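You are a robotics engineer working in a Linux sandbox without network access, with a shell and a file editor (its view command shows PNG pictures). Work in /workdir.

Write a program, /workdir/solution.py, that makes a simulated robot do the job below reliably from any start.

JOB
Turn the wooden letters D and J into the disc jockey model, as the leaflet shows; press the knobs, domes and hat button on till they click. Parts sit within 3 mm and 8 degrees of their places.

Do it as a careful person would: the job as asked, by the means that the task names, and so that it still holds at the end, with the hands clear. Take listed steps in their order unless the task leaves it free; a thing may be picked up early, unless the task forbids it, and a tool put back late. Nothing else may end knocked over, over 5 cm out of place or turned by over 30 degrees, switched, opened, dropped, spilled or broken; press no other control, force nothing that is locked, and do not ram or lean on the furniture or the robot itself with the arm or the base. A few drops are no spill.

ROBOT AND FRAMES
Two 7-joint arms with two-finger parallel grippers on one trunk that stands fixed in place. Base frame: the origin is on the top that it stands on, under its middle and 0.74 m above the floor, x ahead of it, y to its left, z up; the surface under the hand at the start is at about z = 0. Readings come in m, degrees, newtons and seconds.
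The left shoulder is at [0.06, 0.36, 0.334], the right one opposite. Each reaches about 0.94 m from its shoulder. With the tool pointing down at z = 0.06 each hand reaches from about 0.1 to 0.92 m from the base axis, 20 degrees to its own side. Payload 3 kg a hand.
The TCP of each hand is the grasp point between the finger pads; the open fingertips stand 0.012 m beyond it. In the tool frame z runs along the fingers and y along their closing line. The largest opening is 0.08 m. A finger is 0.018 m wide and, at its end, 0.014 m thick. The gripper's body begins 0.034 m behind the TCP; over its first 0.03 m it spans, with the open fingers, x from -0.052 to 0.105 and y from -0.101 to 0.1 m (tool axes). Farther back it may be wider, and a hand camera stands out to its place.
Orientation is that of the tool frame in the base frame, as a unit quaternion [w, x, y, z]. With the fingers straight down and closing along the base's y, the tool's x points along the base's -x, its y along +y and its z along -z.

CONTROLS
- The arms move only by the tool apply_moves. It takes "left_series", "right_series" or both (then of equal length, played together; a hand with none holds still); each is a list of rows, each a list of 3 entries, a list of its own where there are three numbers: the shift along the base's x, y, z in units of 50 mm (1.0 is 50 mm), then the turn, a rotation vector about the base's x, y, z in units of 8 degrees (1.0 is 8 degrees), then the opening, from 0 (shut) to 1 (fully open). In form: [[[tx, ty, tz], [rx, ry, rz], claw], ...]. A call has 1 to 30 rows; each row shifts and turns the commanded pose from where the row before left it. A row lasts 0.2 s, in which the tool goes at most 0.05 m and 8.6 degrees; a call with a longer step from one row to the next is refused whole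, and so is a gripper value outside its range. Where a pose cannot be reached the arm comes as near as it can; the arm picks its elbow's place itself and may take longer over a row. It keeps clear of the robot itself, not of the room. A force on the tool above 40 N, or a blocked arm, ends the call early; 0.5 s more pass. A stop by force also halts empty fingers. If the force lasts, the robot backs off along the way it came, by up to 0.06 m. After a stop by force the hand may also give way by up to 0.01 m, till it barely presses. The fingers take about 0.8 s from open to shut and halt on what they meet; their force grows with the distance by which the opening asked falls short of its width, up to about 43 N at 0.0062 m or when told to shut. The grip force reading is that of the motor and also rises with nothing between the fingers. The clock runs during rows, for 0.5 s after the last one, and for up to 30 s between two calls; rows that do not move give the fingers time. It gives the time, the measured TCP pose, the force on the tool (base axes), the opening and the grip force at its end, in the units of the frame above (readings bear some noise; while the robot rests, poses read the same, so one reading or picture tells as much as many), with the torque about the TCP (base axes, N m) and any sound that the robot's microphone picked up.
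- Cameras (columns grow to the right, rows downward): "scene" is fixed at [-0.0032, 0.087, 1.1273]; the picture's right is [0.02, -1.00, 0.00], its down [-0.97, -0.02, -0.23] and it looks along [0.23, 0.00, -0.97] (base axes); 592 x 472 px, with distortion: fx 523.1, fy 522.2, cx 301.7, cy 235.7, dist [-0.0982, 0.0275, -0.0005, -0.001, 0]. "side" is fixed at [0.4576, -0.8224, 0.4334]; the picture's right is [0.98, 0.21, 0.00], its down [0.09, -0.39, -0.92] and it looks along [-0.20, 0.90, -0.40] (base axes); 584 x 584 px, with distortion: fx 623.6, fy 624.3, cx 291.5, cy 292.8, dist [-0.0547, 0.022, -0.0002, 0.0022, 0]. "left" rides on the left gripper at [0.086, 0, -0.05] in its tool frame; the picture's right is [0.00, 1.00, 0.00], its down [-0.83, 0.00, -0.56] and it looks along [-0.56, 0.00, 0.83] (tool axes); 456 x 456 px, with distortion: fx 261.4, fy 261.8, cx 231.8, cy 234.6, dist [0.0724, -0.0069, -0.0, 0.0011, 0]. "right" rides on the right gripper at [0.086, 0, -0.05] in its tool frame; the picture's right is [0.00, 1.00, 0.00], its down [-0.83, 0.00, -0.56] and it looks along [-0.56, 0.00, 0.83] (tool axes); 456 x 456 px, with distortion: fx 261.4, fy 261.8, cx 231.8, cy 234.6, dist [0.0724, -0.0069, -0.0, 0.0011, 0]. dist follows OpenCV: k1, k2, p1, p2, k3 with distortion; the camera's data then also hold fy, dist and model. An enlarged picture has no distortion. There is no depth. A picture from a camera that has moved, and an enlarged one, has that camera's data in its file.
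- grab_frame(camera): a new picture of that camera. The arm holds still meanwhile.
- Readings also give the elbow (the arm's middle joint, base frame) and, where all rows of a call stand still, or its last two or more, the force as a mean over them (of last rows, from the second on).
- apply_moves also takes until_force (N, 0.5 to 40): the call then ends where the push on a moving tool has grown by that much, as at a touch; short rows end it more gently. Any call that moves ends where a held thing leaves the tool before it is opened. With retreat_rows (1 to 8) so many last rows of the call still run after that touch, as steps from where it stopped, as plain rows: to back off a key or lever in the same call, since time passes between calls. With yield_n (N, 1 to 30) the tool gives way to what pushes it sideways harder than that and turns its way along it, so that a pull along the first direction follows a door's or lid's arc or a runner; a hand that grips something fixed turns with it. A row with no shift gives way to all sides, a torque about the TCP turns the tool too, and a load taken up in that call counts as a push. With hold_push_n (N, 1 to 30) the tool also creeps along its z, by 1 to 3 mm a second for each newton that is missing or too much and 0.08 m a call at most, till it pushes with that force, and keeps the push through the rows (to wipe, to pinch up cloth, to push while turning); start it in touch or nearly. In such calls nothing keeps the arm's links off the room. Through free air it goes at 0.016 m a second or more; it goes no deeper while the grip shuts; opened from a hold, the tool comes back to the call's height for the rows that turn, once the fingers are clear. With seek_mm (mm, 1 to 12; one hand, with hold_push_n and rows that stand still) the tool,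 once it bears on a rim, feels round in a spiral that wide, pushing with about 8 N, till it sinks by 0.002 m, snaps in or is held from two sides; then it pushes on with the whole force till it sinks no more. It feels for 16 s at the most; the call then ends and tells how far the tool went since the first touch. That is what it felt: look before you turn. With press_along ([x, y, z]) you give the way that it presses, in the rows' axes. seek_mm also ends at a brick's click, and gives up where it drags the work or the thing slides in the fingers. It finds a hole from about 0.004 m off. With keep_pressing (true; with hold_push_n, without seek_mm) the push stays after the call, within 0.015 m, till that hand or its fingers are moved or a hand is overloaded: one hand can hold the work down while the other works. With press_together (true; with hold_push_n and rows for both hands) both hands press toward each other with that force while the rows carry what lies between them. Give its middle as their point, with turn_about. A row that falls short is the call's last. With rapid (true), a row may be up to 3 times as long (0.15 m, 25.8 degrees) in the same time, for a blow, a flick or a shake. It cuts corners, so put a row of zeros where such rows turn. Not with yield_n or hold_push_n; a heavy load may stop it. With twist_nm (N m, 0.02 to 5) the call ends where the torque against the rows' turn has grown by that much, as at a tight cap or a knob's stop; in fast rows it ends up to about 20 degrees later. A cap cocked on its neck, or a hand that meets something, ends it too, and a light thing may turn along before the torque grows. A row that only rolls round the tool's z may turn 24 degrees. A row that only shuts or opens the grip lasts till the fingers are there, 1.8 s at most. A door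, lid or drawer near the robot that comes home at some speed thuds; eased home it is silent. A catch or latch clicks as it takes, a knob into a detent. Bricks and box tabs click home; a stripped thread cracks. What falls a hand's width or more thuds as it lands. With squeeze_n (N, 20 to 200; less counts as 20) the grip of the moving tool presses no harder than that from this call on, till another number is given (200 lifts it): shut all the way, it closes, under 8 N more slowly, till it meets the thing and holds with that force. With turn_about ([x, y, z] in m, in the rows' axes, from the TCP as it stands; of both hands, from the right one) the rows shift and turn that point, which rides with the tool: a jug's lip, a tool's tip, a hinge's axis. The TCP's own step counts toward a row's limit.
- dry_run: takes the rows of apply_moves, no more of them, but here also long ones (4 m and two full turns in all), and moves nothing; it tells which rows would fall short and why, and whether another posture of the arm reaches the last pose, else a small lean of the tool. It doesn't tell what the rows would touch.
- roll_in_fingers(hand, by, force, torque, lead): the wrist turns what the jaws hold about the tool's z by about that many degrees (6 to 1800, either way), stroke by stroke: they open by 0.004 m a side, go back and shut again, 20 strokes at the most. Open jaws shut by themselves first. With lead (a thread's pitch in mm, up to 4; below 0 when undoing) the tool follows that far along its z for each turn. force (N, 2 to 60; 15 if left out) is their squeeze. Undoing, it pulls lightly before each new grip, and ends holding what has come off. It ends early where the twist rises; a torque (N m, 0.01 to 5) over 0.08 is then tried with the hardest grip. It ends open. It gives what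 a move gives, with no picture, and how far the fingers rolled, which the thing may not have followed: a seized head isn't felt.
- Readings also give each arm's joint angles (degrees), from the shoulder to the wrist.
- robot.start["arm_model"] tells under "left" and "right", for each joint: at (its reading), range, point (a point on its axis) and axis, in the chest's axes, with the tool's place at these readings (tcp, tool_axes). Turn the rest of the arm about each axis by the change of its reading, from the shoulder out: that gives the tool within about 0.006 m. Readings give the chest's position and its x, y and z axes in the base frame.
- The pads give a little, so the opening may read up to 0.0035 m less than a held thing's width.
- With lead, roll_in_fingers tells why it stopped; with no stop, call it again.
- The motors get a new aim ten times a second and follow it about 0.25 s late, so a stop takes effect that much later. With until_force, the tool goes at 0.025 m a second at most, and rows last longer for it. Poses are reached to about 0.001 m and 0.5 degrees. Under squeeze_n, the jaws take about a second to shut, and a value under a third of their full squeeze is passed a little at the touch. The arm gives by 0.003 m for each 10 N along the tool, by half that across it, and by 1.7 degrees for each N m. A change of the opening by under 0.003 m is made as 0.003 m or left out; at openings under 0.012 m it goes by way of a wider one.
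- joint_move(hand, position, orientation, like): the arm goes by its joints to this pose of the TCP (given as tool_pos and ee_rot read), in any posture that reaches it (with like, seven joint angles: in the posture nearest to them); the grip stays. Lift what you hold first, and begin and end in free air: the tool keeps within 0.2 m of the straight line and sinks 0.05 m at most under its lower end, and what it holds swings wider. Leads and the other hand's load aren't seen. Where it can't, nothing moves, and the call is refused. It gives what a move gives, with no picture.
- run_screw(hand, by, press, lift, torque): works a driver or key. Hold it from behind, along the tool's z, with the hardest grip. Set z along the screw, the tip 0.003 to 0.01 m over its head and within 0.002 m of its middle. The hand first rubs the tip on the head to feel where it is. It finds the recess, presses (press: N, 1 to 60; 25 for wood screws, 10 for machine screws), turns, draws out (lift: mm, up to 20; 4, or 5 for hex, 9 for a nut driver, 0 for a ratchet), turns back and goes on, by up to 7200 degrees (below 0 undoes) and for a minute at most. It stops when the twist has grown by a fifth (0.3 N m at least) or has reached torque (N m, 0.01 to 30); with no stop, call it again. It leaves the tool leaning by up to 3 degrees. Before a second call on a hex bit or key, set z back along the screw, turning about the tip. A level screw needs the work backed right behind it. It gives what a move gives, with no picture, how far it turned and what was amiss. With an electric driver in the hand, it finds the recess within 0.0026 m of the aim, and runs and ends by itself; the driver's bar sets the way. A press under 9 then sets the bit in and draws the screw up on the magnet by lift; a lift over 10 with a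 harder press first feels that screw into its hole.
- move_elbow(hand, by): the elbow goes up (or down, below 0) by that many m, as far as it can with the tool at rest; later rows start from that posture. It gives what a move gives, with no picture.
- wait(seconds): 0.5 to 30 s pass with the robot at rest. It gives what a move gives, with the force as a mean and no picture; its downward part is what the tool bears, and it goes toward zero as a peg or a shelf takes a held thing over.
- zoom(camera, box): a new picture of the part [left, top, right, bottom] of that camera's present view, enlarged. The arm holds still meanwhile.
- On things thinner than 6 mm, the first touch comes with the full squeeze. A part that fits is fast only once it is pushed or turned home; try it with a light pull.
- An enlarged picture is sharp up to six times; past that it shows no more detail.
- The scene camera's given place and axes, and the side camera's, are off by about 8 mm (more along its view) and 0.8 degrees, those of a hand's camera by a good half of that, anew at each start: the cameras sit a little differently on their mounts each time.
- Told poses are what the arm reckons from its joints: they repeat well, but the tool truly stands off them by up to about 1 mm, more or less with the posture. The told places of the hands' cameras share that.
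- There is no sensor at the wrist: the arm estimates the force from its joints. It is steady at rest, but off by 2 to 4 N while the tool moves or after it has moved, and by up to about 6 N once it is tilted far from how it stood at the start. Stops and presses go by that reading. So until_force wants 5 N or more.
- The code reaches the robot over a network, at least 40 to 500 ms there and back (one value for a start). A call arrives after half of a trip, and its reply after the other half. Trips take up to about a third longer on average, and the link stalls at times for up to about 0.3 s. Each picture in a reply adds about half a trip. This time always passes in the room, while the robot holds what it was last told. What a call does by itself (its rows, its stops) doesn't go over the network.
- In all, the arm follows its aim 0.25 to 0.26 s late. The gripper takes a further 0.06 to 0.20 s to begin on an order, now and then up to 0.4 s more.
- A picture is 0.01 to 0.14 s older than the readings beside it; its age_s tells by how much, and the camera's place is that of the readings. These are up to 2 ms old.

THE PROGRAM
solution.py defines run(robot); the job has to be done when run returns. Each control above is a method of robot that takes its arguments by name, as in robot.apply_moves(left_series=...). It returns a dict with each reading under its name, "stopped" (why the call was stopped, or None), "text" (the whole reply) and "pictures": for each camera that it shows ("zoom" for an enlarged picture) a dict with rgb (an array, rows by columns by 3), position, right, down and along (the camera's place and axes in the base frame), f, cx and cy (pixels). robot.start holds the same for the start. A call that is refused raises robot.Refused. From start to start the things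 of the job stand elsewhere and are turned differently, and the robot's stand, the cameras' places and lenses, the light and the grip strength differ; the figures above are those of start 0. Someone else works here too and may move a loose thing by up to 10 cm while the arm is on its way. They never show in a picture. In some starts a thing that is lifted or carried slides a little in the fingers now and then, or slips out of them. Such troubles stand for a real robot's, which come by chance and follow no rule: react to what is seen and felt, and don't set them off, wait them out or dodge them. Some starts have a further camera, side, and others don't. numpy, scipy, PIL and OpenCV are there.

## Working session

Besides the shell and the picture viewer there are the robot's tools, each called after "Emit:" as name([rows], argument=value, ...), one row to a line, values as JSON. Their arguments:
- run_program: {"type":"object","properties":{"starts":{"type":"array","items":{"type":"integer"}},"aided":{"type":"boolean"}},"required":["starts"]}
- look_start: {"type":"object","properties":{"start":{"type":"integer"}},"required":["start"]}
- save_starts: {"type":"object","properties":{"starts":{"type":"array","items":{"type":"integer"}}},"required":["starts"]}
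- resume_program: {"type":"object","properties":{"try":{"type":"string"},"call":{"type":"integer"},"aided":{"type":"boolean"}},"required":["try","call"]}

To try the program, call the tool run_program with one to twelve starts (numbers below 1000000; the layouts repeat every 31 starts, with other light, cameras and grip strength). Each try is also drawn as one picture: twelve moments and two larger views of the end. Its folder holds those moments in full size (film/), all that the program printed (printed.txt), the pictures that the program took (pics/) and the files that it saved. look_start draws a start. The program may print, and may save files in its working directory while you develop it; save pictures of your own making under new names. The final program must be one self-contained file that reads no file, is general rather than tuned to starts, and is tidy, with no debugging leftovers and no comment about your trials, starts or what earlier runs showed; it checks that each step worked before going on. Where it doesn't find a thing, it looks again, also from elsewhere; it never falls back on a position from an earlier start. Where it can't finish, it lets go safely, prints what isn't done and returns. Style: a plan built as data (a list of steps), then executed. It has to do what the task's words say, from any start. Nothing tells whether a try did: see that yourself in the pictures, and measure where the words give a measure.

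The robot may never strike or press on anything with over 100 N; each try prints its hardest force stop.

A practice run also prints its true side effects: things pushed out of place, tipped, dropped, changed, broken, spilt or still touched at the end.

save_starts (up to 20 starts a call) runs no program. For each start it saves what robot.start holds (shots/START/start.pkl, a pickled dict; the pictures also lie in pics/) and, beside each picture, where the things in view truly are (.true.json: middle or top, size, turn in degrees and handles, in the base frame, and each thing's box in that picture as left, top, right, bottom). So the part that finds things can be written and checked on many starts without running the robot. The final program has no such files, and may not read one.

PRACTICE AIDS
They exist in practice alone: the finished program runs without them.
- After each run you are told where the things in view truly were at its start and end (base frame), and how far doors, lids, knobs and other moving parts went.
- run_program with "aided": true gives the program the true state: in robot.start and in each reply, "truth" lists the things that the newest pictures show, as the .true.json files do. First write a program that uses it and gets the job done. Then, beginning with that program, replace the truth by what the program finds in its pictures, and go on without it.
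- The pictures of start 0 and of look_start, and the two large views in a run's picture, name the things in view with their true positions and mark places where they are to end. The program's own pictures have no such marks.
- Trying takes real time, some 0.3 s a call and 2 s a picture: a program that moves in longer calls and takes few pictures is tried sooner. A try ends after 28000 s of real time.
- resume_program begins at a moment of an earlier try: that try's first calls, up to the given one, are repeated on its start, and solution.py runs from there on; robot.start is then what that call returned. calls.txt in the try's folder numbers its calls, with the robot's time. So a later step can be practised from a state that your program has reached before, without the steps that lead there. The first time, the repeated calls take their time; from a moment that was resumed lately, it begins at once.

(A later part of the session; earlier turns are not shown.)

```bash
cd /workdir; cat src/80_work.py src/90_run.py
```

```text
# ----------------------------------------------------------------------------
# Taking a part, and leaving it
# ----------------------------------------------------------------------------

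TOUCH_FORCE, DRAG_FORCE, GENTLE_FORCE, FIRM_FORCE, CLICK_FORCE = 5, 7, 9, 18, 31
STIFFNESS = 3200  # of the arm, in N/m
HOME = 0.0025     # a push that ends within this of its goal has got there


class Watch:
    """Follows a group of bodies through the pictures of one approach."""

    def __init__(self, cell, name, bodies, prior, pivot):
        self.cell, self.name, self.bodies, self.prior, self.pivot = cell, name, bodies, prior, pivot
        self.views, self.motion = [], np.eye(4)

    def add(self, view):
        self.views.append(view)
        bodies = [body.moved(self.motion) for body in self.bodies]
        fit = fit_edges([(view, bodies) for view in self.views], self.cell.near(self.pivot, without=self.bodies), self.prior,
                        WIDE_REACHES if len(self.views) < 3 else WIDE_REACHES[1:], 300, pivot=carry(self.motion, self.pivot))
        self.motion = fit.motion @ self.motion
        say('   watch', diff(frame(pos=self.pivot), self.motion @ frame(pos=self.pivot)), 'share %.2f last %.2f of %.0f' % (fit.share, fit.last_share, fit.support[-1, 1]), 'sd', (np.sqrt(np.diag(fit.covariance))[:3] / MM).round(2))  #D
        keep(view, [body.moved(self.motion) for body in self.bodies], self.cell.near(self.pivot, without=self.bodies))  #D
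        if fit.refutes(self.cell.least_share):
            raise Setback(f'the {self.name} is not where it was')


def without_spin(part, motion):
    """The part after a motion, but not spun about its axis if it is round."""
    moved = part.moved(motion)
    if part.kind.turns == ROUND:
        moved.pose[:3, :3] = rot_onto(part.pose[:3, 2], moved.pose[:3, 2]) @ part.pose[:3, :3]
    return moved


def see_load(hand, around=np.zeros((0, 3))):
    """Takes a picture of the load and of some points, and finds how it sits in the fingers: as gripped, or slid."""
    view = hand.zoom_on(np.vstack([hand.load.moved(hand.pose).cloud, around]), 0.02 if len(around) else 0.012)
    view.riders.pop()
    gripped, pivot = hand.gripped.moved(view.tool), view.tool[:3, 3]

    def fitted(part, shift, angle, reaches):
        fit = fit_edges([(view, [part])], (), spread(shift, angle, view.tool), reaches, 300, 0.05, pivot=pivot)
        return fit, without_spin(part, fit.motion)

    def slid(part):
        return fitted(part, (5, 0.4, 5), (5, 15, 5), (9, 6) + WIDE_REACHES)

    firm, loose = fitted(gripped, (0.6, 0.3, 0.6), (1, 2.5, 1), (2.5,) + FINE_REACHES), slid(gripped)
    fit, part = loose if loose[0].share > firm[0].share + 0.1 else firm
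    if fit.refutes(0.75):
        motions = hand.cell.rng.normal(0, [5 * MM, 0, 5 * MM, 10 * DEG, 40 * DEG, 10 * DEG], (24, 6))
        starts = view.tool @ nudged(np.eye(4), motions, np.zeros(3)) @ hand.gripped.pose
        best = max((slid(Body(part.kind, pose)) for pose in starts), key=lambda option: option[0].evidence)
        fit, part = best if best[0].evidence > max(1.25 * fit.evidence, 15) else (fit, part)
    view.riders.append(part)
    hand.load = part.moved(inverse(view.tool))
    say('   load', diff(hand.gripped.pose, hand.load.pose), 'firm %.2f slid %.2f got %.2f of %.0f' % (firm[0].share, loose[0].share, fit.share, fit.support[0, 1]))  #D
    keep(view, [part], [])  #D
    if not alike(part.kind, hand.load.pose, hand.gripped.pose, 2 * MM, 4 * DEG):
        hand.gripped = hand.load
    hand.load_in_doubt = fit.refutes(hand.cell.least_share)
    return view


def take(cell, move):
    """Picks up a part and lifts it into free air. If that fails, the part is left to be found anew."""
    hand, lane = move.hand, move.lanes[0]
    say('take', desc(move.part), hand.side, 'cost %.2f' % move.cost, 'w %.0f' % (lane.width / MM), 'lean %.0f/%.0f' % tuple(np.arccos(np.clip(-l.pose[2, 2], -1, 1)) / DEG for l in move.lanes))  #D
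    hand.grip(lane.width + SLACK)
    hand.enter(lane)
    cell.loose.remove(move.part)
    part = lane.part
    watch = Watch(cell, 'part', [part], spread((4, 4, 1.5), (2, 2, 6)), part.centre)
    for distance in (STANDOFF, 0, None):
        watch.add(hand.zoom_on(part.cloud, 0.012))
        part = flattened(without_spin(lane.part, watch.motion))
        if distance is not None:
            if not lane.allows(part.pose @ lane.grasp):
                cell.loose.append(part)
                raise NoWay('the part lies otherwise than planned for')
            hand.creep(backed(part.pose @ lane.grasp, distance))
    hand.grip(0)
    miss = inverse(hand.pose) @ part.pose @ lane.grasp
    say('   miss', diff(np.eye(4), miss), 'width %.1f force %.0f' % (hand.opening / MM, hand.reading('grip_force')), hand.reading('contact_force'))  #D
    if not -PAD_GIVE < hand.opening - lane.width < 2 * MM:
        hand.grip(lane.width + SLACK)
        raise Setback('the fingers did not close on the part')
    kept = frame(turn(1, vector_of(miss[:3, :3])[1]), miss[:3, 3] * [1, 0, 1])
    hand.load = hand.gripped = Body(part.kind, kept @ inverse(lane.grasp))
    hand.load_width, hand.misfits = lane.width, 0
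    hand.trail = [shifted(hand.pose, lane.ways[1][-1][:3, 3] - lane.pose[:3, 3])]
    hand.glide(shifted(hand.pose, 6 * MM * UP), 0.02)
    hand.back_out()
    see_load(hand)


def let_go(hand, lane):
    """Opens the fingers and draws them back; gives the part as it was left."""
    part, hand.load = hand.load.moved(hand.pose), None
    hand.grip(lane.width + SLACK)
    offset = hand.pose[:3, 3] - lane.pose[:3, 3]
    hand.trail = [frame(hand.pose[:3, :3], lane.ways[1][-1][:3, 3] + offset)]
    hand.glide(backed(hand.pose), 0.03)
    return part


def push(hand, goal, force):
    """Pushes down to a pose until a force has built up, and eases off; gives how far short of the pose it ended."""
    aim = shifted(goal, -(force / STIFFNESS + MM) * UP)
    stopped = hand.glide(aim, 0.012, until_force=force)
    reached = hand.pose
    say('   push %d' % force, bool(stopped), diff(goal, reached), hand.reading('contact_force'), sounds(hand.cell))  #D
    if not stopped:
        hand.play(hand.rows(reached[:3, 3] - aim[:3, 3], np.zeros(3), 2))
    return reached[2, 3] - goal[2, 3]


def footing(cell, step):
    """The stage and the parts on which a step's part stands, directly or not."""
    names = set(step.after)
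    for earlier in PLAN[::-1]:
        if earlier.name in names:
            names.update(earlier.after)
    return [body for body in cell.model if body.step is None or body.step.name in names]


def line_up(cell, hand, step, lane):
    """Brings the load to just over its peg, picture by picture; gives the tool's pose with the part home."""
    hand.enter(lane)
    seat, depth = lane.part.pose, step.depth * MM
    watch = Watch(cell, 'model', footing(cell, step), spread((3, 3, 1.5), (0.3, 0.3, 1.5)), seat[:3, 3])
    for height in (18 * MM, 5 * MM, 1 * MM):
        watch.add(see_load(hand, carry(seat, np.outer([0, depth], Z))))
        seat = level(watch.motion, watch.pivot) @ lane.part.pose
        goal = seat @ inverse(hand.load.pose)
        if hand.load_in_doubt:
            raise NoWay('it is not clear how the part sits in the fingers')
        if not lane.allows(goal):
            break
        if hand.pose[2, 3] > goal[2, 3] + depth + height:
            hand.creep(shifted(goal, (depth + height) * UP))
    cell.move_model(watch.motion, watch.pivot)
    if not lane.allows(goal):
        raise NoWay('the part or the model has shifted')
    return goal


def fit_on(cell, hand, step, lane):
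    """Pushes the load home on its peg, no harder than it takes, lets go and looks at it."""
    goal, snaps = line_up(cell, hand, step, lane), cell.snaps
    hand.trail.append(hand.pose)
    hand.misfits += 1
    short = push(hand, goal, GENTLE_FORCE)
    if short > HOME or (step.clicks and cell.snaps == snaps):
        short = push(hand, shifted(hand.pose, (goal[2, 3] - hand.pose[2, 3]) * UP), FIRM_FORCE)
    on_peg = step.depth * MM - HOME if step.clicks else HOME
    if short > on_peg:
        hand.play(hand.rows(np.zeros(3), np.zeros(3), 3), hold_push_n=12, press_along=[0, 0, -1], seek_mm=3)
        short = hand.pose[2, 3] - goal[2, 3]
        say('   seek', diff(goal, hand.pose), sounds(cell))  #D
    if short > on_peg:
        raise Setback('the part does not go home')
    let_go(hand, lane)
    cell.model.append(step.body(cell.model[0]))
    cell.clicked[step] = cell.snaps > snaps
    view = hand.zoom_on(cell.model[-1].cloud, 0.02)
    hand.back_out()
    if not cell.verify(cell.model[-1], [view]):
        raise Setback('the part does not sit as it should')


def press_home(cell, step):
    """Presses on a part with the shut fingertips until it clicks."""
    part, snaps = cell.placed(step), cell.snaps
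    move = plan_press(cell, part)
    hand, lane = move.hand, move.lanes[0]
    hand.grip(0)
    hand.enter(lane)
    watch = Watch(cell, 'model', footing(cell, step), spread((3, 3, 1.5), (0.3, 0.3, 1.5)), part.centre)
    watch.add(hand.zoom_on(part.cloud, 0.04))
    above = level(watch.motion, watch.pivot) @ lane.pose
    hand.creep(backed(above))
    hand.creep(above)
    hand.trail.append(hand.pose)
    for force in (CLICK_FORCE, CLICK_FORCE + 6):
        if cell.snaps == snaps:
            short = push(hand, shifted(above, -HOVER * UP), force)
    cell.clicked[step] = cell.snaps > snaps or abs(short) < HOME
    hand.back_out()
    if not cell.clicked[step]:
        raise Setback('the part does not click')


def drag(cell, move):
    """Presses lightly on a part with the shut fingertips and draws it over the table; it is then to be found anew."""
    hand, part, (start, end) = move.hand, move.part, move.lanes
    slide = end.pose[:3, 3] - start.pose[:3, 3]
    say('drag', desc(part), hand.side, 'cost %.2f' % move.cost, (slide / MM).round(), 'lean %.0f' % (np.arccos(-start.pose[2, 2]) / DEG), (start.grasp[:3, 3] / MM).round())  #D
    hand.grip(0)
    hand.enter(replace(start, ways=[start.ways[0], [end.pose, *end.ways[1]]]))
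    cell.loose.remove(part)
    watch = Watch(cell, 'part', [part], spread((4, 4, 1.5), (2, 2, 6)), part.centre)
    watch.add(hand.zoom_on(part.cloud, 0.012))
    above = shifted(start.pose, carry(watch.motion, start.pose[:3, 3]) - start.pose[:3, 3])
    if not start.allows(above):
        cell.loose.append(part.moved(watch.motion))
        raise NoWay('the part lies otherwise than planned for')
    hand.creep(backed(above))
    hand.creep(above)
    hand.trail.append(hand.pose)
    push(hand, shifted(above, -HOVER * UP), TOUCH_FORCE)
    hand.glide(shifted(hand.pose, slide), 0.025, hold_push_n=DRAG_FORCE, press_along=[0, 0, -1])
    say('   dragged', diff(above, hand.pose), hand.reading('contact_force'), sounds(cell))  #D
    hand.trail = [frame(above[:3, :3], [*hand.pose[:2, 3], max(lane.ways[1][-1][2, 3] for lane in move.lanes)])]
    cell.cast_doubt(part.centre + slide)
    hand.back_out()


def set_down(cell, hand, lane):
    """Lowers the load onto a free spot until it touches and lets go; it is then to be found anew."""
    hand.enter(lane)
    see_load(hand)
    goal = lane.part.pose @ inverse(hand.load.pose)
    goal = goal if lane.allows(goal) and not hand.load_in_doubt else lane.pose
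    hand.trail.append(hand.pose)
    if not hand.glide(shifted(goal, 0.012 * UP), 0.025, until_force=GUARD_FORCE):
        push(hand, goal, TOUCH_FORCE)
    cell.cast_doubt(let_go(hand, lane).centre)
    hand.back_out()


# ----------------------------------------------------------------------------
# Carrying out the plan
# ----------------------------------------------------------------------------

ATTEMPTS = (10, 18)  # for each step, in the first pass over the plan and by the end of the second


def prepare(cell):
    """Finds the table, how the hands' cameras sit, the stage and the parts."""
    if not cell.hands[-1].calibrated:
        cell.first_look()
        for hand in cell.hands:
            hand.calibrate()
    views = cell.survey()
    cell.find_furniture(views)
    if not cell.model:
        raise NoWay('the stage was not found')
    cell.identify(views, cell.table_middle, TABLE[1] / 2)
    if cell.missing():
        cell.review_table()


def clear_up(cell):
    """Brings the hands into free air, and looks again wherever something has gone wrong."""
    for hand in cell.hands:
        hand.back_out()
    if not cell.model:
        prepare(cell)
    while cell.doubts:
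        cell.review(cell.doubts.pop())


def deliver(cell, hand, step):
    """Fits a hand's load in its place if that can be done as it is held; else puts it down."""
    lane = None
    if step and hand.load.kind is step.kind and hand.misfits < 2 and not hand.load_in_doubt:
        lane = lane_to(hand, final_target(cell, step))
    if lane:
        fit_on(cell, hand, step, lane)
    else:
        set_down(cell, hand, lane_aside(hand))


def fetch(cell, step, parts):
    """Takes one of some parts on its way; if none can be taken, draws one into the open or else takes it by a hair."""
    move = choose_move(cell, step, parts, LEAST_GAP)
    if not move.lanes and cell.attempts[step] % 4 < 3:
        move = cheapest(plan_drag(cell, part) for part in parts)
        if move.lanes:
            return drag(cell, move)
    move = move if move.lanes else choose_move(cell, step, parts, -1.5 * MM)
    if not move.lanes:
        cell.attempts[step] += 4  #D
        raise Setback('there is no way to take the part')
    take(cell, move)
    lane = not move.target.final and not move.hand.load_in_doubt and lane_to(move.hand, move.target)
    cell.stops[step] += not move.target.final
    if lane:
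        set_down(cell, move.hand, lane)
    else:
        deliver(cell, move.hand, step)


def advance(cell, step):
    """Does the next thing that a step calls for."""
    holding, parts = [hand for hand in cell.hands if hand.load], [part for part in cell.loose if part.kind is step.kind]
    if holding:
        deliver(cell, holding[0], step)
    elif cell.placed(step):
        press_home(cell, step)
    elif parts:
        fetch(cell, step, parts)
    else:
        cell.review_table()


def attempt(cell, name, action, *arguments):
    """Tries an action; notes what went wrong, if anything, so that the next attempt goes another way."""
    try:
        clear_up(cell)
        action(cell, *arguments)
        return True
    except Exception as trouble:
        say('TROUBLE', name, repr(trouble), '' if isinstance(trouble, Setback) else traceback.format_exc())  #D
        print(f'{name}: {trouble}')
        cell.note_setback(look_again=not isinstance(trouble, NoWay))
        return False


def work_on(cell, step):
    """Advances a step, unless a new look has shown that it is done or that an earlier one isn't."""
    if step is cell.next_step():
        advance(cell, step)


def assemble(cell):
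    """Works through the plan, always on the first step that is open; looks the model over at the end."""
    for cell.patience in ATTEMPTS:
        for _ in range(3):
            while step := cell.next_step():
                say('==', step.name, cell.attempts[step])  #D
                attempt(cell, step.name, work_on, step)
                cell.attempts[step] += 1
                if cell.done(step):
                    cell.forget_setbacks()
                    checkpoint(cell, 's%d' % PLAN.index(step))  #D
            if attempt(cell, 'inspection', Cell.inspect) and not cell.next_step():
                break
        if all(map(cell.done, PLAN)):
            return


def finish(cell):
    """Puts down what is still held, and takes the hands out of the way."""
    for hand in cell.hands:
        if hand.load:
            deliver(cell, hand, None)
    for hand in cell.hands:
        hand.park()


def run(robot):
    cell = resumed(robot) or Cell(robot)  #D
    cell = Cell(robot)  #F
    if any(attempt(cell, 'finding the things', clear_up) for _ in range(4)):
        checkpoint(cell, 'stock')  #D
        assemble(cell)
        any(attempt(cell, 'finishing', finish) for _ in range(4))
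    undone = [step.name for step in PLAN if not cell.done(step)]
    print('Not done: ' + ', '.join(undone) if undone else 'The disc jockey model is complete.')
    say('END', undone, 'rss', __import__('resource').getrusage(0).ru_maxrss // 1024)  #D
```

```bash
cd /workdir; cat src/60_hand.py src/65_reach.py
```

```text
# ----------------------------------------------------------------------------
# A hand with its arm and its camera
# ----------------------------------------------------------------------------

ROW_TIME, ROW_SHIFT, ROW_TURN, MAX_ROWS = 0.2, 0.05, 8 * DEG, 30
TOOL_DOWN = np.diag([-1.0, 1.0, -1.0])
GUARD_FORCE = 10
PAD_GIVE = 0.0042


class Setback(Exception):
    """Something didn't go as planned; the step may be tried again."""


class NoWay(Setback):
    """A setback that casts no doubt on where things are."""


class Hand:
    def __init__(self, cell, side):
        start = cell.robot.start
        self.cell, self.side = cell, side
        self.chain = Chain(side, start)
        self.camera = Camera()
        self.optics = start['pictures'][side]
        self.asked_opening = start[f'{side}_gripper_width']
        self.load = None     # the part between the fingers as last seen, with its pose in the tool frame
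        self.gripped = None  # the same as it was gripped, or as it came to rest after a slide
        self.load_width, self.load_in_doubt = 0.0, False
        self.misfits = 0     # how often the load was pushed at its peg
        self.parked = self.calibrated = False
        self.lane = None     # the lane that was entered last
        self.trail = []      # the poses by which the hand gets back into free air, the last one first
        self.shunned = []    # tool poses at which something went wrong
        self.offsets = []    # of the camera's told place from the tool's, in the base frame
        height = (self.optics['position'] - carry(self.told_pose, CAMERA_MOUNT[:3, 3]))[2]
        self.inset = height / self.optics['along'][2] if abs(height) > 0.7 * MM else 0  # the same, along its view
        self.drift = np.eye(4)  # from the tool's pose as read to its pose as the last picture gives it

    def reading(self, name):
        return np.array(self.cell.reply[f'{self.side}_{name}'], float)

    @property
    def other(self):
        return next(hand for hand in self.cell.hands if hand is not self)

    @property
    def q(self):
        return self.chain.from_reading(self.reading('joint angles'))

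    @property
    def pose(self):
        return self.told_pose @ self.drift

    @property
    def told_pose(self):
        return frame(Rotation.from_quat(np.roll(self.reading('ee_rot'), -1)).as_matrix(), self.reading('tool_pos'))

    @property
    def opening(self):
        return float(self.reading('gripper_width'))

    def balls(self, q=None):
        return np.c_[self.chain.balls(self.chain.links(self.q if q is None else q)), BALL_RADIUS]

    def riding_balls(self):
        """Balls in the tool frame round the fingers and what they hold."""
        return np.vstack([finger_balls(self.opening)] + ([load_balls(self.load)] if self.load else []))

    def fingers(self, pose):
        return finger_bodies(FINGER, pose, self.opening)

    # -- seeing

    def snap(self, box):
        """An enlarged picture, placed in the same frame as the arm's own readings."""
        picture = dict(self.cell.call('zoom', camera=self.side, box=[float(b) for b in box])['pictures']['zoom'])
        picture['position'] = picture['position'] - self.inset * np.array(picture['along'])
        if len(self.offsets) < 24:
            self.offsets.append(picture['position'] - carry(self.told_pose, CAMERA_MOUNT[:3, 3]))
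        picture['position'] = picture['position'] - np.mean(self.offsets, 0)
        view = View(picture, self.camera, balls=np.vstack([self.balls()[BALL_LINK < 5], self.other.balls()]))
        self.drift = inverse(self.told_pose) @ view.tool
        view.riders = self.fingers(view.tool) + self.other.fingers(self.other.pose) + [Body(HAND_BLOCKS, self.other.pose)]
        view.riders += [hand.load.moved(hand.pose) for hand in (self.other, self) if hand.load]
        return view

    def zoom_on(self, points, margin):
        """A picture of points with a margin round them."""
        local = carry(inverse(self.pose @ CAMERA_MOUNT @ self.camera.correction), points)
        flat = local[:, :2] / np.maximum(local[:, 2:], 0.02)
        flat *= 1 + self.optics['dist'][0] * np.minimum(np.sum(flat ** 2, 1, keepdims=True), 2)
        size = min(self.optics['rgb'].shape[:2])
        pixels = np.clip(flat * self.optics['f'] + [self.optics['cx'], self.optics['cy']], 0, size)
        half = np.ptp(pixels, axis=0).max() / 2 + margin * self.optics['f'] / max(np.median(local[:, 2]), 0.05)
        half = np.clip(half, size / 12, size / 2)
        middle = np.clip((pixels.min(0) + pixels.max(0)) / 2, half, size - half)
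        return self.snap([*(middle - half), *(middle + half)])

    def tiles(self, count):
        step = min(self.optics['rgb'].shape[:2]) / count
        return [self.snap(np.array([i, j, i + 1, j + 1]) * step) for i in range(count) for j in range(count)]

    def calibrate(self):
        """Finds how the camera sits on the hand from the fingers, at two openings."""
        sightings = []
        for opening in (0.02, MAX_OPENING):
            self.grip(opening)
            for index, finger in enumerate(self.fingers(self.pose)):
                view = self.zoom_on(carry(finger.pose, [[0, 0.007, 0]]), 0.023)
                sightings.append((view, self.fingers(view.tool)))
                view.riders = []
        fits = []
        for depth in (0, -9 * MM, 9 * MM):
            self.camera.correction = frame(pos=depth * Z)
            for reaches in ((9, 6, 4, 2.5), (3, 1.5, 0.8, 0.4, 0.4)):
                fit = fit_edges(sightings, prior=spread(0.05, 0.01), reaches=reaches, wobble=0.05, blur=0.25, learn=True)
                self.camera.correction = fit.lesson[0]
            fits.append(fit)
        fit = max(fits, key=lambda fit: fit.share)
        self.camera.correction, self.camera.covariance = fit.lesson[0], fit.lesson[1] * 2
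        whites = []
        for view, fingers in sightings:
            pixels = np.argwhere(np.ones(view.size // 8)) * 8
            for finger in fingers:
                _, normals, colours = trace_body(finger, view.eye, view.rays(pixels))
                facing = (colours == WHITE) & (normals @ finger.pose[:3, :3].T @ view.tool[:3, 0] > 0.7)
                whites.append(view.raw[tuple(pixels[facing].T[::-1])] + 1.0)
        whites = np.vstack(whites)
        self.camera.gain = np.float32(np.median(whites.mean(1, keepdims=True) / whites, 0).clip(0.85, 1.18))
        self.calibrated = True

    # -- moving

    def rows(self, shift, rotation, count):
        claw = float(np.clip(self.asked_opening / MAX_OPENING, 0, 1))
        return [[(shift / count / ROW_SHIFT).tolist(), (rotation / count / ROW_TURN).tolist(), claw]] * count

    def command(self, name, **arguments):
        """Moves the arm, and notices if its load has gone."""
        self.parked, self.cell.active = False, self
        reply = self.cell.call(name, **arguments)
        if self.load and self.opening < self.load_width - PAD_GIVE:
            self.load = None
            raise Setback(f'a part has slipped out of the {self.side} hand')
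        return reply

    def play(self, rows, **options):
        return self.command('apply_moves', **{f'{self.side}_series': rows}, **options)

    def grip(self, opening):
        self.asked_opening = min(opening, MAX_OPENING)
        return self.play(self.rows(np.zeros(3), np.zeros(3), 1))

    def glide(self, goal, speed=0.15, **options):
        """Moves the tool straight to a pose; gives the reason if the move was stopped."""
        shift, rotation = steps_between(self.pose, goal)
        count = max(1, int(np.ceil(max(norm(shift) / (speed * ROW_TIME), norm(rotation) / (0.8 * ROW_TURN)))))
        rows = self.rows(shift, rotation, count)
        for first in range(0, count, MAX_ROWS):
            stopped = self.play(rows[first:first + MAX_ROWS], **options)['stopped']
            if stopped:
                return stopped

    def creep(self, goal):
        """Moves slowly along a lane, where nothing should be in the way."""
        self.trail.append(self.pose)
        if self.glide(goal, 0.025, until_force=GUARD_FORCE) or gap(self.pose, goal)[0] > 3 * MM:
            raise Setback(f'the {self.side} hand met something')

    def back_out(self):
        """Follows the trail into free air, gently at first."""
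        stops = 0
        while self.trail and stops < 4:
            goal = self.trail[-1]
            distance = gap(self.pose, goal)[0]
            if distance > 15 * MM and (stops or len(self.trail) > 1):
                self.glide(between(self.pose, goal, 6 * MM / distance), 0.015)
            if self.glide(goal, 0.06 / (1 + stops)):
                stops += 1
            else:
                self.trail.pop()

    def can_follow(self, space, way):
        rows = [self.rows(*steps_between(a, b), 1)[0] for a, b in zip([self.pose] + way, way)]
        trial = self.cell.call('dry_run', **{f'{self.side}_series': rows})
        cost = follow_ways(self.chain, space, self.q[None], [way], 0.003)[1][0]
        if cost > 1 or 'every row is in reach' not in trial['text']: say('   dry', trial['text'], cost, self.q.round(2))  #D
        return np.isfinite(cost) and 'every row is in reach' in trial['text']

    def enter(self, lane):
        """Goes to the entry of a lane, in a posture from which the arm can follow it."""
        self.other.park()
        self.lane, self.cell.active = lane, self
        space, tried = self.cell.space(self), []
        for q in lane.postures:
            if len(tried) < 5 and all(travel_of(q, other) > 0.12 for other in tried):
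                tried.append(q)
                inward = [*lane.ways[0][::-1], lane.pose, *lane.ways[1]]
                if self.travel(space, q) and self.can_follow(space, inward):
                    return
        raise NoWay(f'the {self.side} arm finds no way there')

    def postures(self, space, poses, costs, extra, samples=24):
        """Postures clear of everything that reach any of the poses, with the pose's index, the best first."""
        q, valid = self.chain.solve(poses, samples)
        valid &= self.chain.margin(q) > 6 * DEG
        which, q = np.nonzero(valid)[0], q[valid]
        order = np.argsort(np.asarray(costs)[which] + self.chain.awkwardness(q) + 0.3 * travel_of(q, self.q))[:3000]
        for batch in np.array_split(order, len(order) // 100 + 1):
            if len(batch):
                room, own = space.arm_gaps(self.chain, q[batch], extra)
                yield from ((q[i], which[i]) for i in batch[(room > 0.015) & (own > 0.04)])

    def swing_to(self, q):
        """Goes to a posture by the joints; tells whether the controller agreed."""
        pose = self.chain.tool(q)
        try:
            reply = self.command('joint_move', hand=self.side, position=pose[:3, 3].tolist(),
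                                 orientation=np.roll(Rotation.from_matrix(pose[:3, :3]).as_quat(), 1).tolist(),
                                 like=self.chain.to_reading(q))
        except self.cell.robot.Refused:
            return False
        if reply['stopped']:
            raise Setback(f'the {self.side} arm was stopped on its way: {reply["stopped"]}')
        return True

    def edge_to(self, space, q):
        """Goes most of the way to a posture by the joints and the rest by rows, which may pass nearer to the robot."""
        start = self.q
        for rest in (0.2, 0.45):
            near = q + (start - q) * min(1, rest / travel_of(start, q))
            if travel_of(start, near) < 0.01 or self.swing_to(near):
                way = list(self.chain.tool(np.linspace(near, q, 4)[1:]))
                return (travel_of(self.q, near) < 0.2 and self.can_follow(space, way)
                        and not any(self.glide(pose, 0.08) for pose in way))
        return False

    def travel(self, space, goal):
        """Goes to a posture through free air; tells whether it got there."""
        route = find_route(self.chain, space, self.q, goal, self.riding_balls(), self.cell.rng)
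        return route is not None and all(
            (self.swing_to(q) or self.edge_to(space, q)) and travel_of(self.q, q) < 0.45 for q in route)

    def go_to_any(self, poses, costs):
        """Goes to the best of several tool poses; gives its index, or None."""
        space, tried = self.cell.space(self), []
        for q, index in self.postures(space, poses, costs, self.riding_balls()):
            if all(travel_of(q, other) > 0.15 for other in tried):
                if self.travel(space, q):
                    return index
                tried.append(q)
                if len(tried) == 6:
                    break

    def rest_postures(self):
        """Folded high over the shoulder, the most outward first; a load stays over the table."""
        outward = 1 if self.side == 'left' else -1
        return np.array([[outward * yaw * DEG, -0.75, 0, -2.25, 0, 1.6, roll * DEG]
                         for yaw in range(15 if self.load else 75, -16, -15) for roll in (0, 90, -90)])

    def rest_posture(self):
        cell = self.cell
        space = Space(cell.mounts + cell.furniture, cell.cloth, cell.corner - cell.doubt, np.array([[9.0, 0, 0, 0]]))
        q = self.rest_postures()
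        return q[np.argmax(np.minimum(space.arm_gaps(self.chain, q, self.riding_balls())[0], 0.035))]

    def park(self):
        if not self.parked:
            goal = self.rest_posture()
            if not any(self.travel(self.cell.space(self), goal) for _ in range(2)):
                poses = shifted(self.chain.tool(goal), self.cell.rng.normal(0, 0.03, (20, 3)))
                if self.go_to_any(poses, np.zeros(len(poses))) is None:
                    raise NoWay(f'the {self.side} arm finds no way to its rest')
            self.parked = True


def camera_poses(point, directions, distances, leans):
    """Tool poses from which the camera sees a point from the given directions, so many degrees off the tool's z."""
    poses, origins = [], []
    for index, direction in enumerate(directions):
        for lean in leans:
            upright_rot = rot_onto(turn(1, -lean * DEG) @ Z, -direction)
            rots = rot_of(np.outer(np.arange(12) * 30 * DEG, direction)) @ upright_rot
            for distance in distances:
                poses.append(frame(rots, point + distance * direction - rots @ CAMERA_MOUNT[:3, 3]))
                origins += [(index, distance)] * 12
    poses, origins = np.concatenate(poses), np.array(origins)
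    return poses, origins[:, 0].astype(int), origins[:, 1]

# ----------------------------------------------------------------------------
# Choosing grasps, and the lanes along which a hand comes and goes
# ----------------------------------------------------------------------------

SLACK = 0.008     # the fingers open so much wider than the part
STANDOFF = 0.04   # the empty hand comes and goes so far along its fingers
LEAST_GAP = 0.0008
HAND_UNDERSIDE = np.array([[(x, y, z) for x, y, z in (
    (0.108, 0.01 * s, -0.047), (0.016, 0.1 * s, -0.0335), (-0.016, 0.1 * s, -0.0335), (0.029, 0.1 * s, -0.055),
    (-0.029, 0.1 * s, -0.055), (-0.05, 0.015 * s, -0.044))] for s in np.linspace(-1, 1, 21)])
PAD_OFFSETS = np.array([*itertools.product((0, -4, 4), [0], (2, 5, 7, 8.7)), *itertools.product((-6, 6), [0], (7.5, 9))])


@dataclass(eq=False)
class Grasps:
    """Tool poses in a part's frame, with the width that each holds, its cost, and which of them are turned alike."""
    poses: np.ndarray
    widths: np.ndarray
    costs: np.ndarray
    groups: np.ndarray

    @staticmethod
    def single(pose, width):
        return Grasps(pose[None], np.array([width]), np.zeros(1), np.zeros(1, int))


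@lru_cache
def grasps_of(kind):
    """Grasps all round each pinch of a kind in which the pads meet nothing else. Deep, central and near the socket is cheap."""
    found, cloud = [], kind.shape.cloud.astype(np.float32)
    ways = itertools.product(enumerate(kind.pinches), np.arange(24) * 15 * DEG, (0, np.pi))
    for group, ((rank, (axis, width, places)), angle, flip) in enumerate(ways):
        across = unit(np.cross(axis, Z if abs(axis[2]) < 0.99 else X))
        rot = np.c_[across, axis, np.cross(across, axis)] @ turn(1, angle) @ turn(2, flip)
        for place, offset in itertools.product(np.array(places), PAD_OFFSETS):
            pose = frame(rot, (place - rot @ offset) * MM)
            fingers, hand = hand_distances(cloud, pose, width * MM + SLACK)
            if fingers > 1.5 * MM and hand > 2 * MM and hand_distances(cloud, pose, width * MM)[0] > -0.9 * MM:
                cost = 0.04 * rank + 0.012 * offset[0] ** 2 + 0.004 * offset[2] ** 2 + 0.012 * norm(place[:2])
                found.append((pose, width * MM, cost, group))
    return Grasps(*map(np.array, zip(*found)))


def backed(pose, distance=STANDOFF):
    return pose @ frame(pos=-distance * Z)


def stations(start, end, step):
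    """Poses along a straight way, at most a step apart, without its start."""
    count = int(gap(start, end)[0] / step) + 1
    return frame(start[:3, :3], np.linspace(start[:3, 3], end[:3, 3], count + 1)[1:])


def tightness(gaps, least):
    """The cost of gaps at the fingers and at the hand's body; infinite if they are too narrow."""
    if gaps[0] < least or gaps[1] < least + 2 * MM:
        return np.inf
    return 150 * max(0, 3 * MM - gaps[0]) + 80 * max(0, 9 * MM - gaps[1])


def follow_ways(chain, space, q, ways, least=0.01):
    """Where postures end up along each of several ways from one pose, and the cost of close calls and wild swings."""
    ends, room, berth, swing = [], np.full(len(q), np.inf), np.full(len(q), np.inf), np.zeros(len(q))
    for way in ways:
        here = q
        for pose in way:
            before, distance = here, gap(chain.tool(here), pose)[0]
            here, fine = chain.follow(here, pose)
            outer, own = space.arm_gaps(chain, here)
            room = np.minimum.reduce([room, outer, own - 0.008, np.where(fine, 0.25 * chain.margin(here), 0)])
            berth = np.minimum(berth, own)
            swing = np.maximum(swing, travel_of(before, here) / np.maximum(distance, 0.02))
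        ends.append(here)
    costs = 30 * np.maximum(0.025 - room, 0) + 20 * np.maximum(0.055 - berth, 0) + 0.2 * np.maximum(swing - 5, 0)
    return ends, np.where(room > least, costs, np.inf)


def lane_postures(chain, space, pose, ways):
    """The postures at the far end of the first way from which the arm gets along all, with their costs, the best first."""
    q, valid = chain.solve(pose[None], 24)
    q = q[valid]
    q = q[np.minimum(*space.arm_gaps(chain, q)) > 0.006] if len(q) else q
    if not len(q):
        return q, np.zeros(0)
    ends, costs = follow_ways(chain, space, q, [[pose, *way] for way in ways])
    costs += chain.awkwardness(q)
    order = np.argsort(costs)[:np.isfinite(costs).sum()]
    return ends[0][order], costs[order]


def least_awkwardness(chain, poses):
    solutions = (chain.solve(chunk, 12) for chunk in np.array_split(poses, len(poses) // 400 + 1))
    return np.concatenate([np.where(valid, chain.awkwardness(q), np.inf).min(1) for q, valid in solutions])


@dataclass
class Lane:
    """How a hand gets to a part and away."""
    part: Body
    grasp: np.ndarray      # the tool's pose in the part's frame
    width: float
    ways: list             # tool poses from the part out to the entry, and out to the exit
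    space: Space           # what stands close by
    postures: np.ndarray = None  # in which the arm may enter, the best first

    @property
    def pose(self):
        return self.part.pose @ self.grasp

    def allows(self, pose):
        """Whether the lane still serves for a pose a little off the one that it was made for."""
        distance, angle = gap(pose, self.pose)
        planned, actual = (self.space.hand_gaps(p, self.width + SLACK) for p in (self.pose, pose))
        return distance < 8 * MM and angle < 8 * DEG and np.all(actual > np.minimum(planned - 2 * MM, 0))


class Site:
    """The ways in which one hand can get at a part in any of several poses at one place, to take it or to leave it.

    A table holds the costs by grasp and pose; its entries rise as they are checked, first for the hand, then for the arm.
    """

    def __init__(self, hand, part, part_poses, grasps, placing, least_gap=LEAST_GAP, given_costs=0):
        cell = hand.cell
        self.hand, self.part, self.grasps, self.placing, self.least_gap = hand, part, grasps, placing, least_gap
        self.parts = [Body(part.kind, pose) for pose in part_poses]
        self.space = cell.space(hand, hand.other.rest_posture(), more=self.parts[:1], without=[part])
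        self.around = cell.near(self.parts[0].centre, 0.19, without=[part])
        cloth = cell.cloth[cKDTree(self.parts[0].cloud).query(cell.cloth, distance_upper_bound=0.04)[0] > 0.03]
        self.close = Space(self.around, cloth, self.space.corner, None)
        leans = np.arccos(np.clip(-grasps.poses[:, :3, 2] @ part_poses[:, 2, :3].T, -1, 1))
        costs = given_costs + 0.4 * (leans / (45 * DEG)) ** 2
        rows, columns = np.nonzero(np.isfinite(costs) & (leans < 100 * DEG))
        poses = part_poses[columns] @ grasps.poses[rows]
        hopeful = self.in_the_open(poses, grasps.widths[rows] + SLACK)
        entries, poses = (rows[hopeful], columns[hopeful]), poses[hopeful]
        _, first, family = np.unique(grasps.groups[entries[0]] * len(part_poses) + entries[1],
                                     return_index=True, return_inverse=True)
        self.awkwardness = np.full(costs.shape, np.inf)
        self.awkwardness[entries] = least_awkwardness(hand.chain, poses[first])[family]
        self.costs = costs + self.awkwardness
        self.costs[entries] += cell.rng.normal(0, cell.whim, len(first))[family]
        for pose in hand.shunned:
            distance, angle = gap(poses, pose)
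            self.costs[entries] += 2 * np.exp(-(distance / 0.03) ** 2 - (angle / (20 * DEG)) ** 2)
        self.checks_left, self.misgivings, self.lanes = np.full(costs.shape, 2), np.zeros(costs.shape), {}

    @property
    def barred(self):
        """A column that is infinite for the grasps that are of no use here, and zero for the others."""
        return np.where(np.isfinite(self.costs).any(1, keepdims=True), 0, np.inf)

    def in_the_open(self, poses, openings):
        """A quick sieve: the indices of the poses in which the fingers are above their floor and the hand above all else."""
        origin, tops, kept = self.parts[0].centre - 0.3, np.zeros((150, 150)), np.arange(len(poses))

        def cells(points):
            return tuple(np.moveaxis(np.clip((points - origin)[..., :2] / 0.004, 0, 149).astype(int), -1, 0))

        np.maximum.at(tops, cells(self.close.points), self.close.points[:, 2])
        for corner, side in itertools.product(box_corners(FINGER_BOXES[:1])[1::2], (1, -1)):
            tips = carry(poses[kept], corner * [1, side, 1]) + poses[kept, :3, 1] * side * openings[kept, None] / 2
            kept = kept[tips[:, 2] - self.hand.cell.floor_under(tips) > self.least_gap]
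        for corners in HAND_UNDERSIDE:
            points = carry(poses[kept], corners)
            kept = kept[np.all(points[..., 2] > tops[cells(points)] + self.least_gap + 2 * MM, -1)]
        return kept

    def refine(self, entry):
        rise = self.check_arm(entry) if entry in self.lanes else self.check_hand(entry)
        self.costs[entry] += rise
        self.checks_left[entry] -= 1

    def check_hand(self, entry):
        part, grasp, width = self.parts[entry[1]], self.grasps.poses[entry[0]], self.grasps.widths[entry[0]]
        pose, load = part.pose @ grasp, Body(part.kind, inverse(grasp))

        def passage(start, end, opening):
            for station in stations(start, end, 0.018):
                gaps = self.close.hand_gaps(station, opening)
                if opening > width:
                    gaps = np.minimum(gaps, np.add(hand_distances(part.cloud, station, opening), 0.5 * MM))
                yield tightness(gaps, self.least_gap)

        def costs():
            yield from passage(pose, pose, width + SLACK)
            yield from passage(pose, standoff, width + SLACK)
            tops.append(self.close.clear_above(shifted(pose, STANDOFF * UP), np.vstack([finger_balls(width), load_balls(load)])))
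            yield from passage(pose, tops[0], width)
            tops.append(self.space.clear_above(standoff, finger_balls(width + SLACK)))
            yield from passage(standoff, tops[1], width + SLACK)

        standoff, tops, worst = backed(pose), [], 0
        for cost in costs():
            worst = max(worst, cost)
            if np.isinf(worst):
                return worst
        ways = [list(stations(pose, tops[0], 0.06)), [standoff, *stations(standoff, tops[1], 0.06)]]
        self.lanes[entry] = Lane(part, grasp, width, ways if self.placing else ways[::-1], self.close)
        return worst + self.blindness(part, pose, width)

    def blindness(self, part, pose, width):
        """A cost for what the camera would miss, from just above: of the part, or of what lies round its seat."""
        hover = shifted(pose, 0.02 * UP)
        eye, screens = carry(hover, CAMERA_MOUNT[:3, 3]), finger_bodies(FINGER, hover, width)
        points = part.cloud[::len(part.shape.cloud) // 12]
        if self.placing:
            seat = part.pose[:3, 3]
            points = np.vstack([seat + 0.005 * UP + turn(2, np.arange(6) * 60 * DEG) @ (r * X) for r in (0.007, 0.018)])
            screens.append(part.moved(frame(pos=0.02 * UP)))
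        return 0.8 * np.mean(nearest_depth(self.around + screens, eye, points - eye) < 0.93)

    def check_arm(self, entry):
        lane = self.lanes[entry]
        lane.postures, costs = lane_postures(self.hand.chain, self.space, lane.pose, lane.ways)
        if not len(costs):
            self.misgivings[self.grasps.groups == self.grasps.groups[entry[0]], entry[1]] += 0.7
        return costs[0] - self.awkwardness[entry] if len(costs) else np.inf


def best_lanes(sites, limit=np.inf, effort=3000, haste=0.1):
    """The cheapest grasp that passes all checks at all sites: its cost and its lane at each.

    Each check that an entry has yet to pass counts against it by a growing haste, so that not all near equals are tried.
    """
    grasp_costs = sites[0].grasps.costs
    rows = np.arange(len(grasp_costs))
    for _ in range(effort):
        rows = rows[grasp_costs[rows] + sum(site.costs[rows].min(1) for site in sites) < limit]
        if not len(rows):
            break
        ranks = [site.costs[rows] + (haste + site.misgivings[rows] / 2) * site.checks_left[rows] for site in sites]
        best = np.argmin(grasp_costs[rows] + sum(rank.min(1) for rank in ranks))
        entries = {site: (rows[best], rank[best].argmin()) for site, rank in zip(sites, ranks)}
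        site = max(sites, key=lambda site: site.checks_left[entries[site]])
        if not site.checks_left[entries[site]]:
            return (grasp_costs[rows[best]] + sum(site.costs[entries[site]] for site in sites),
                    [site.lanes[entries[site]] for site in sites])
        site.refine(entries[site])
        haste += 0.002 * np.isfinite(site.costs[entries[site]])
    return np.inf, None
```

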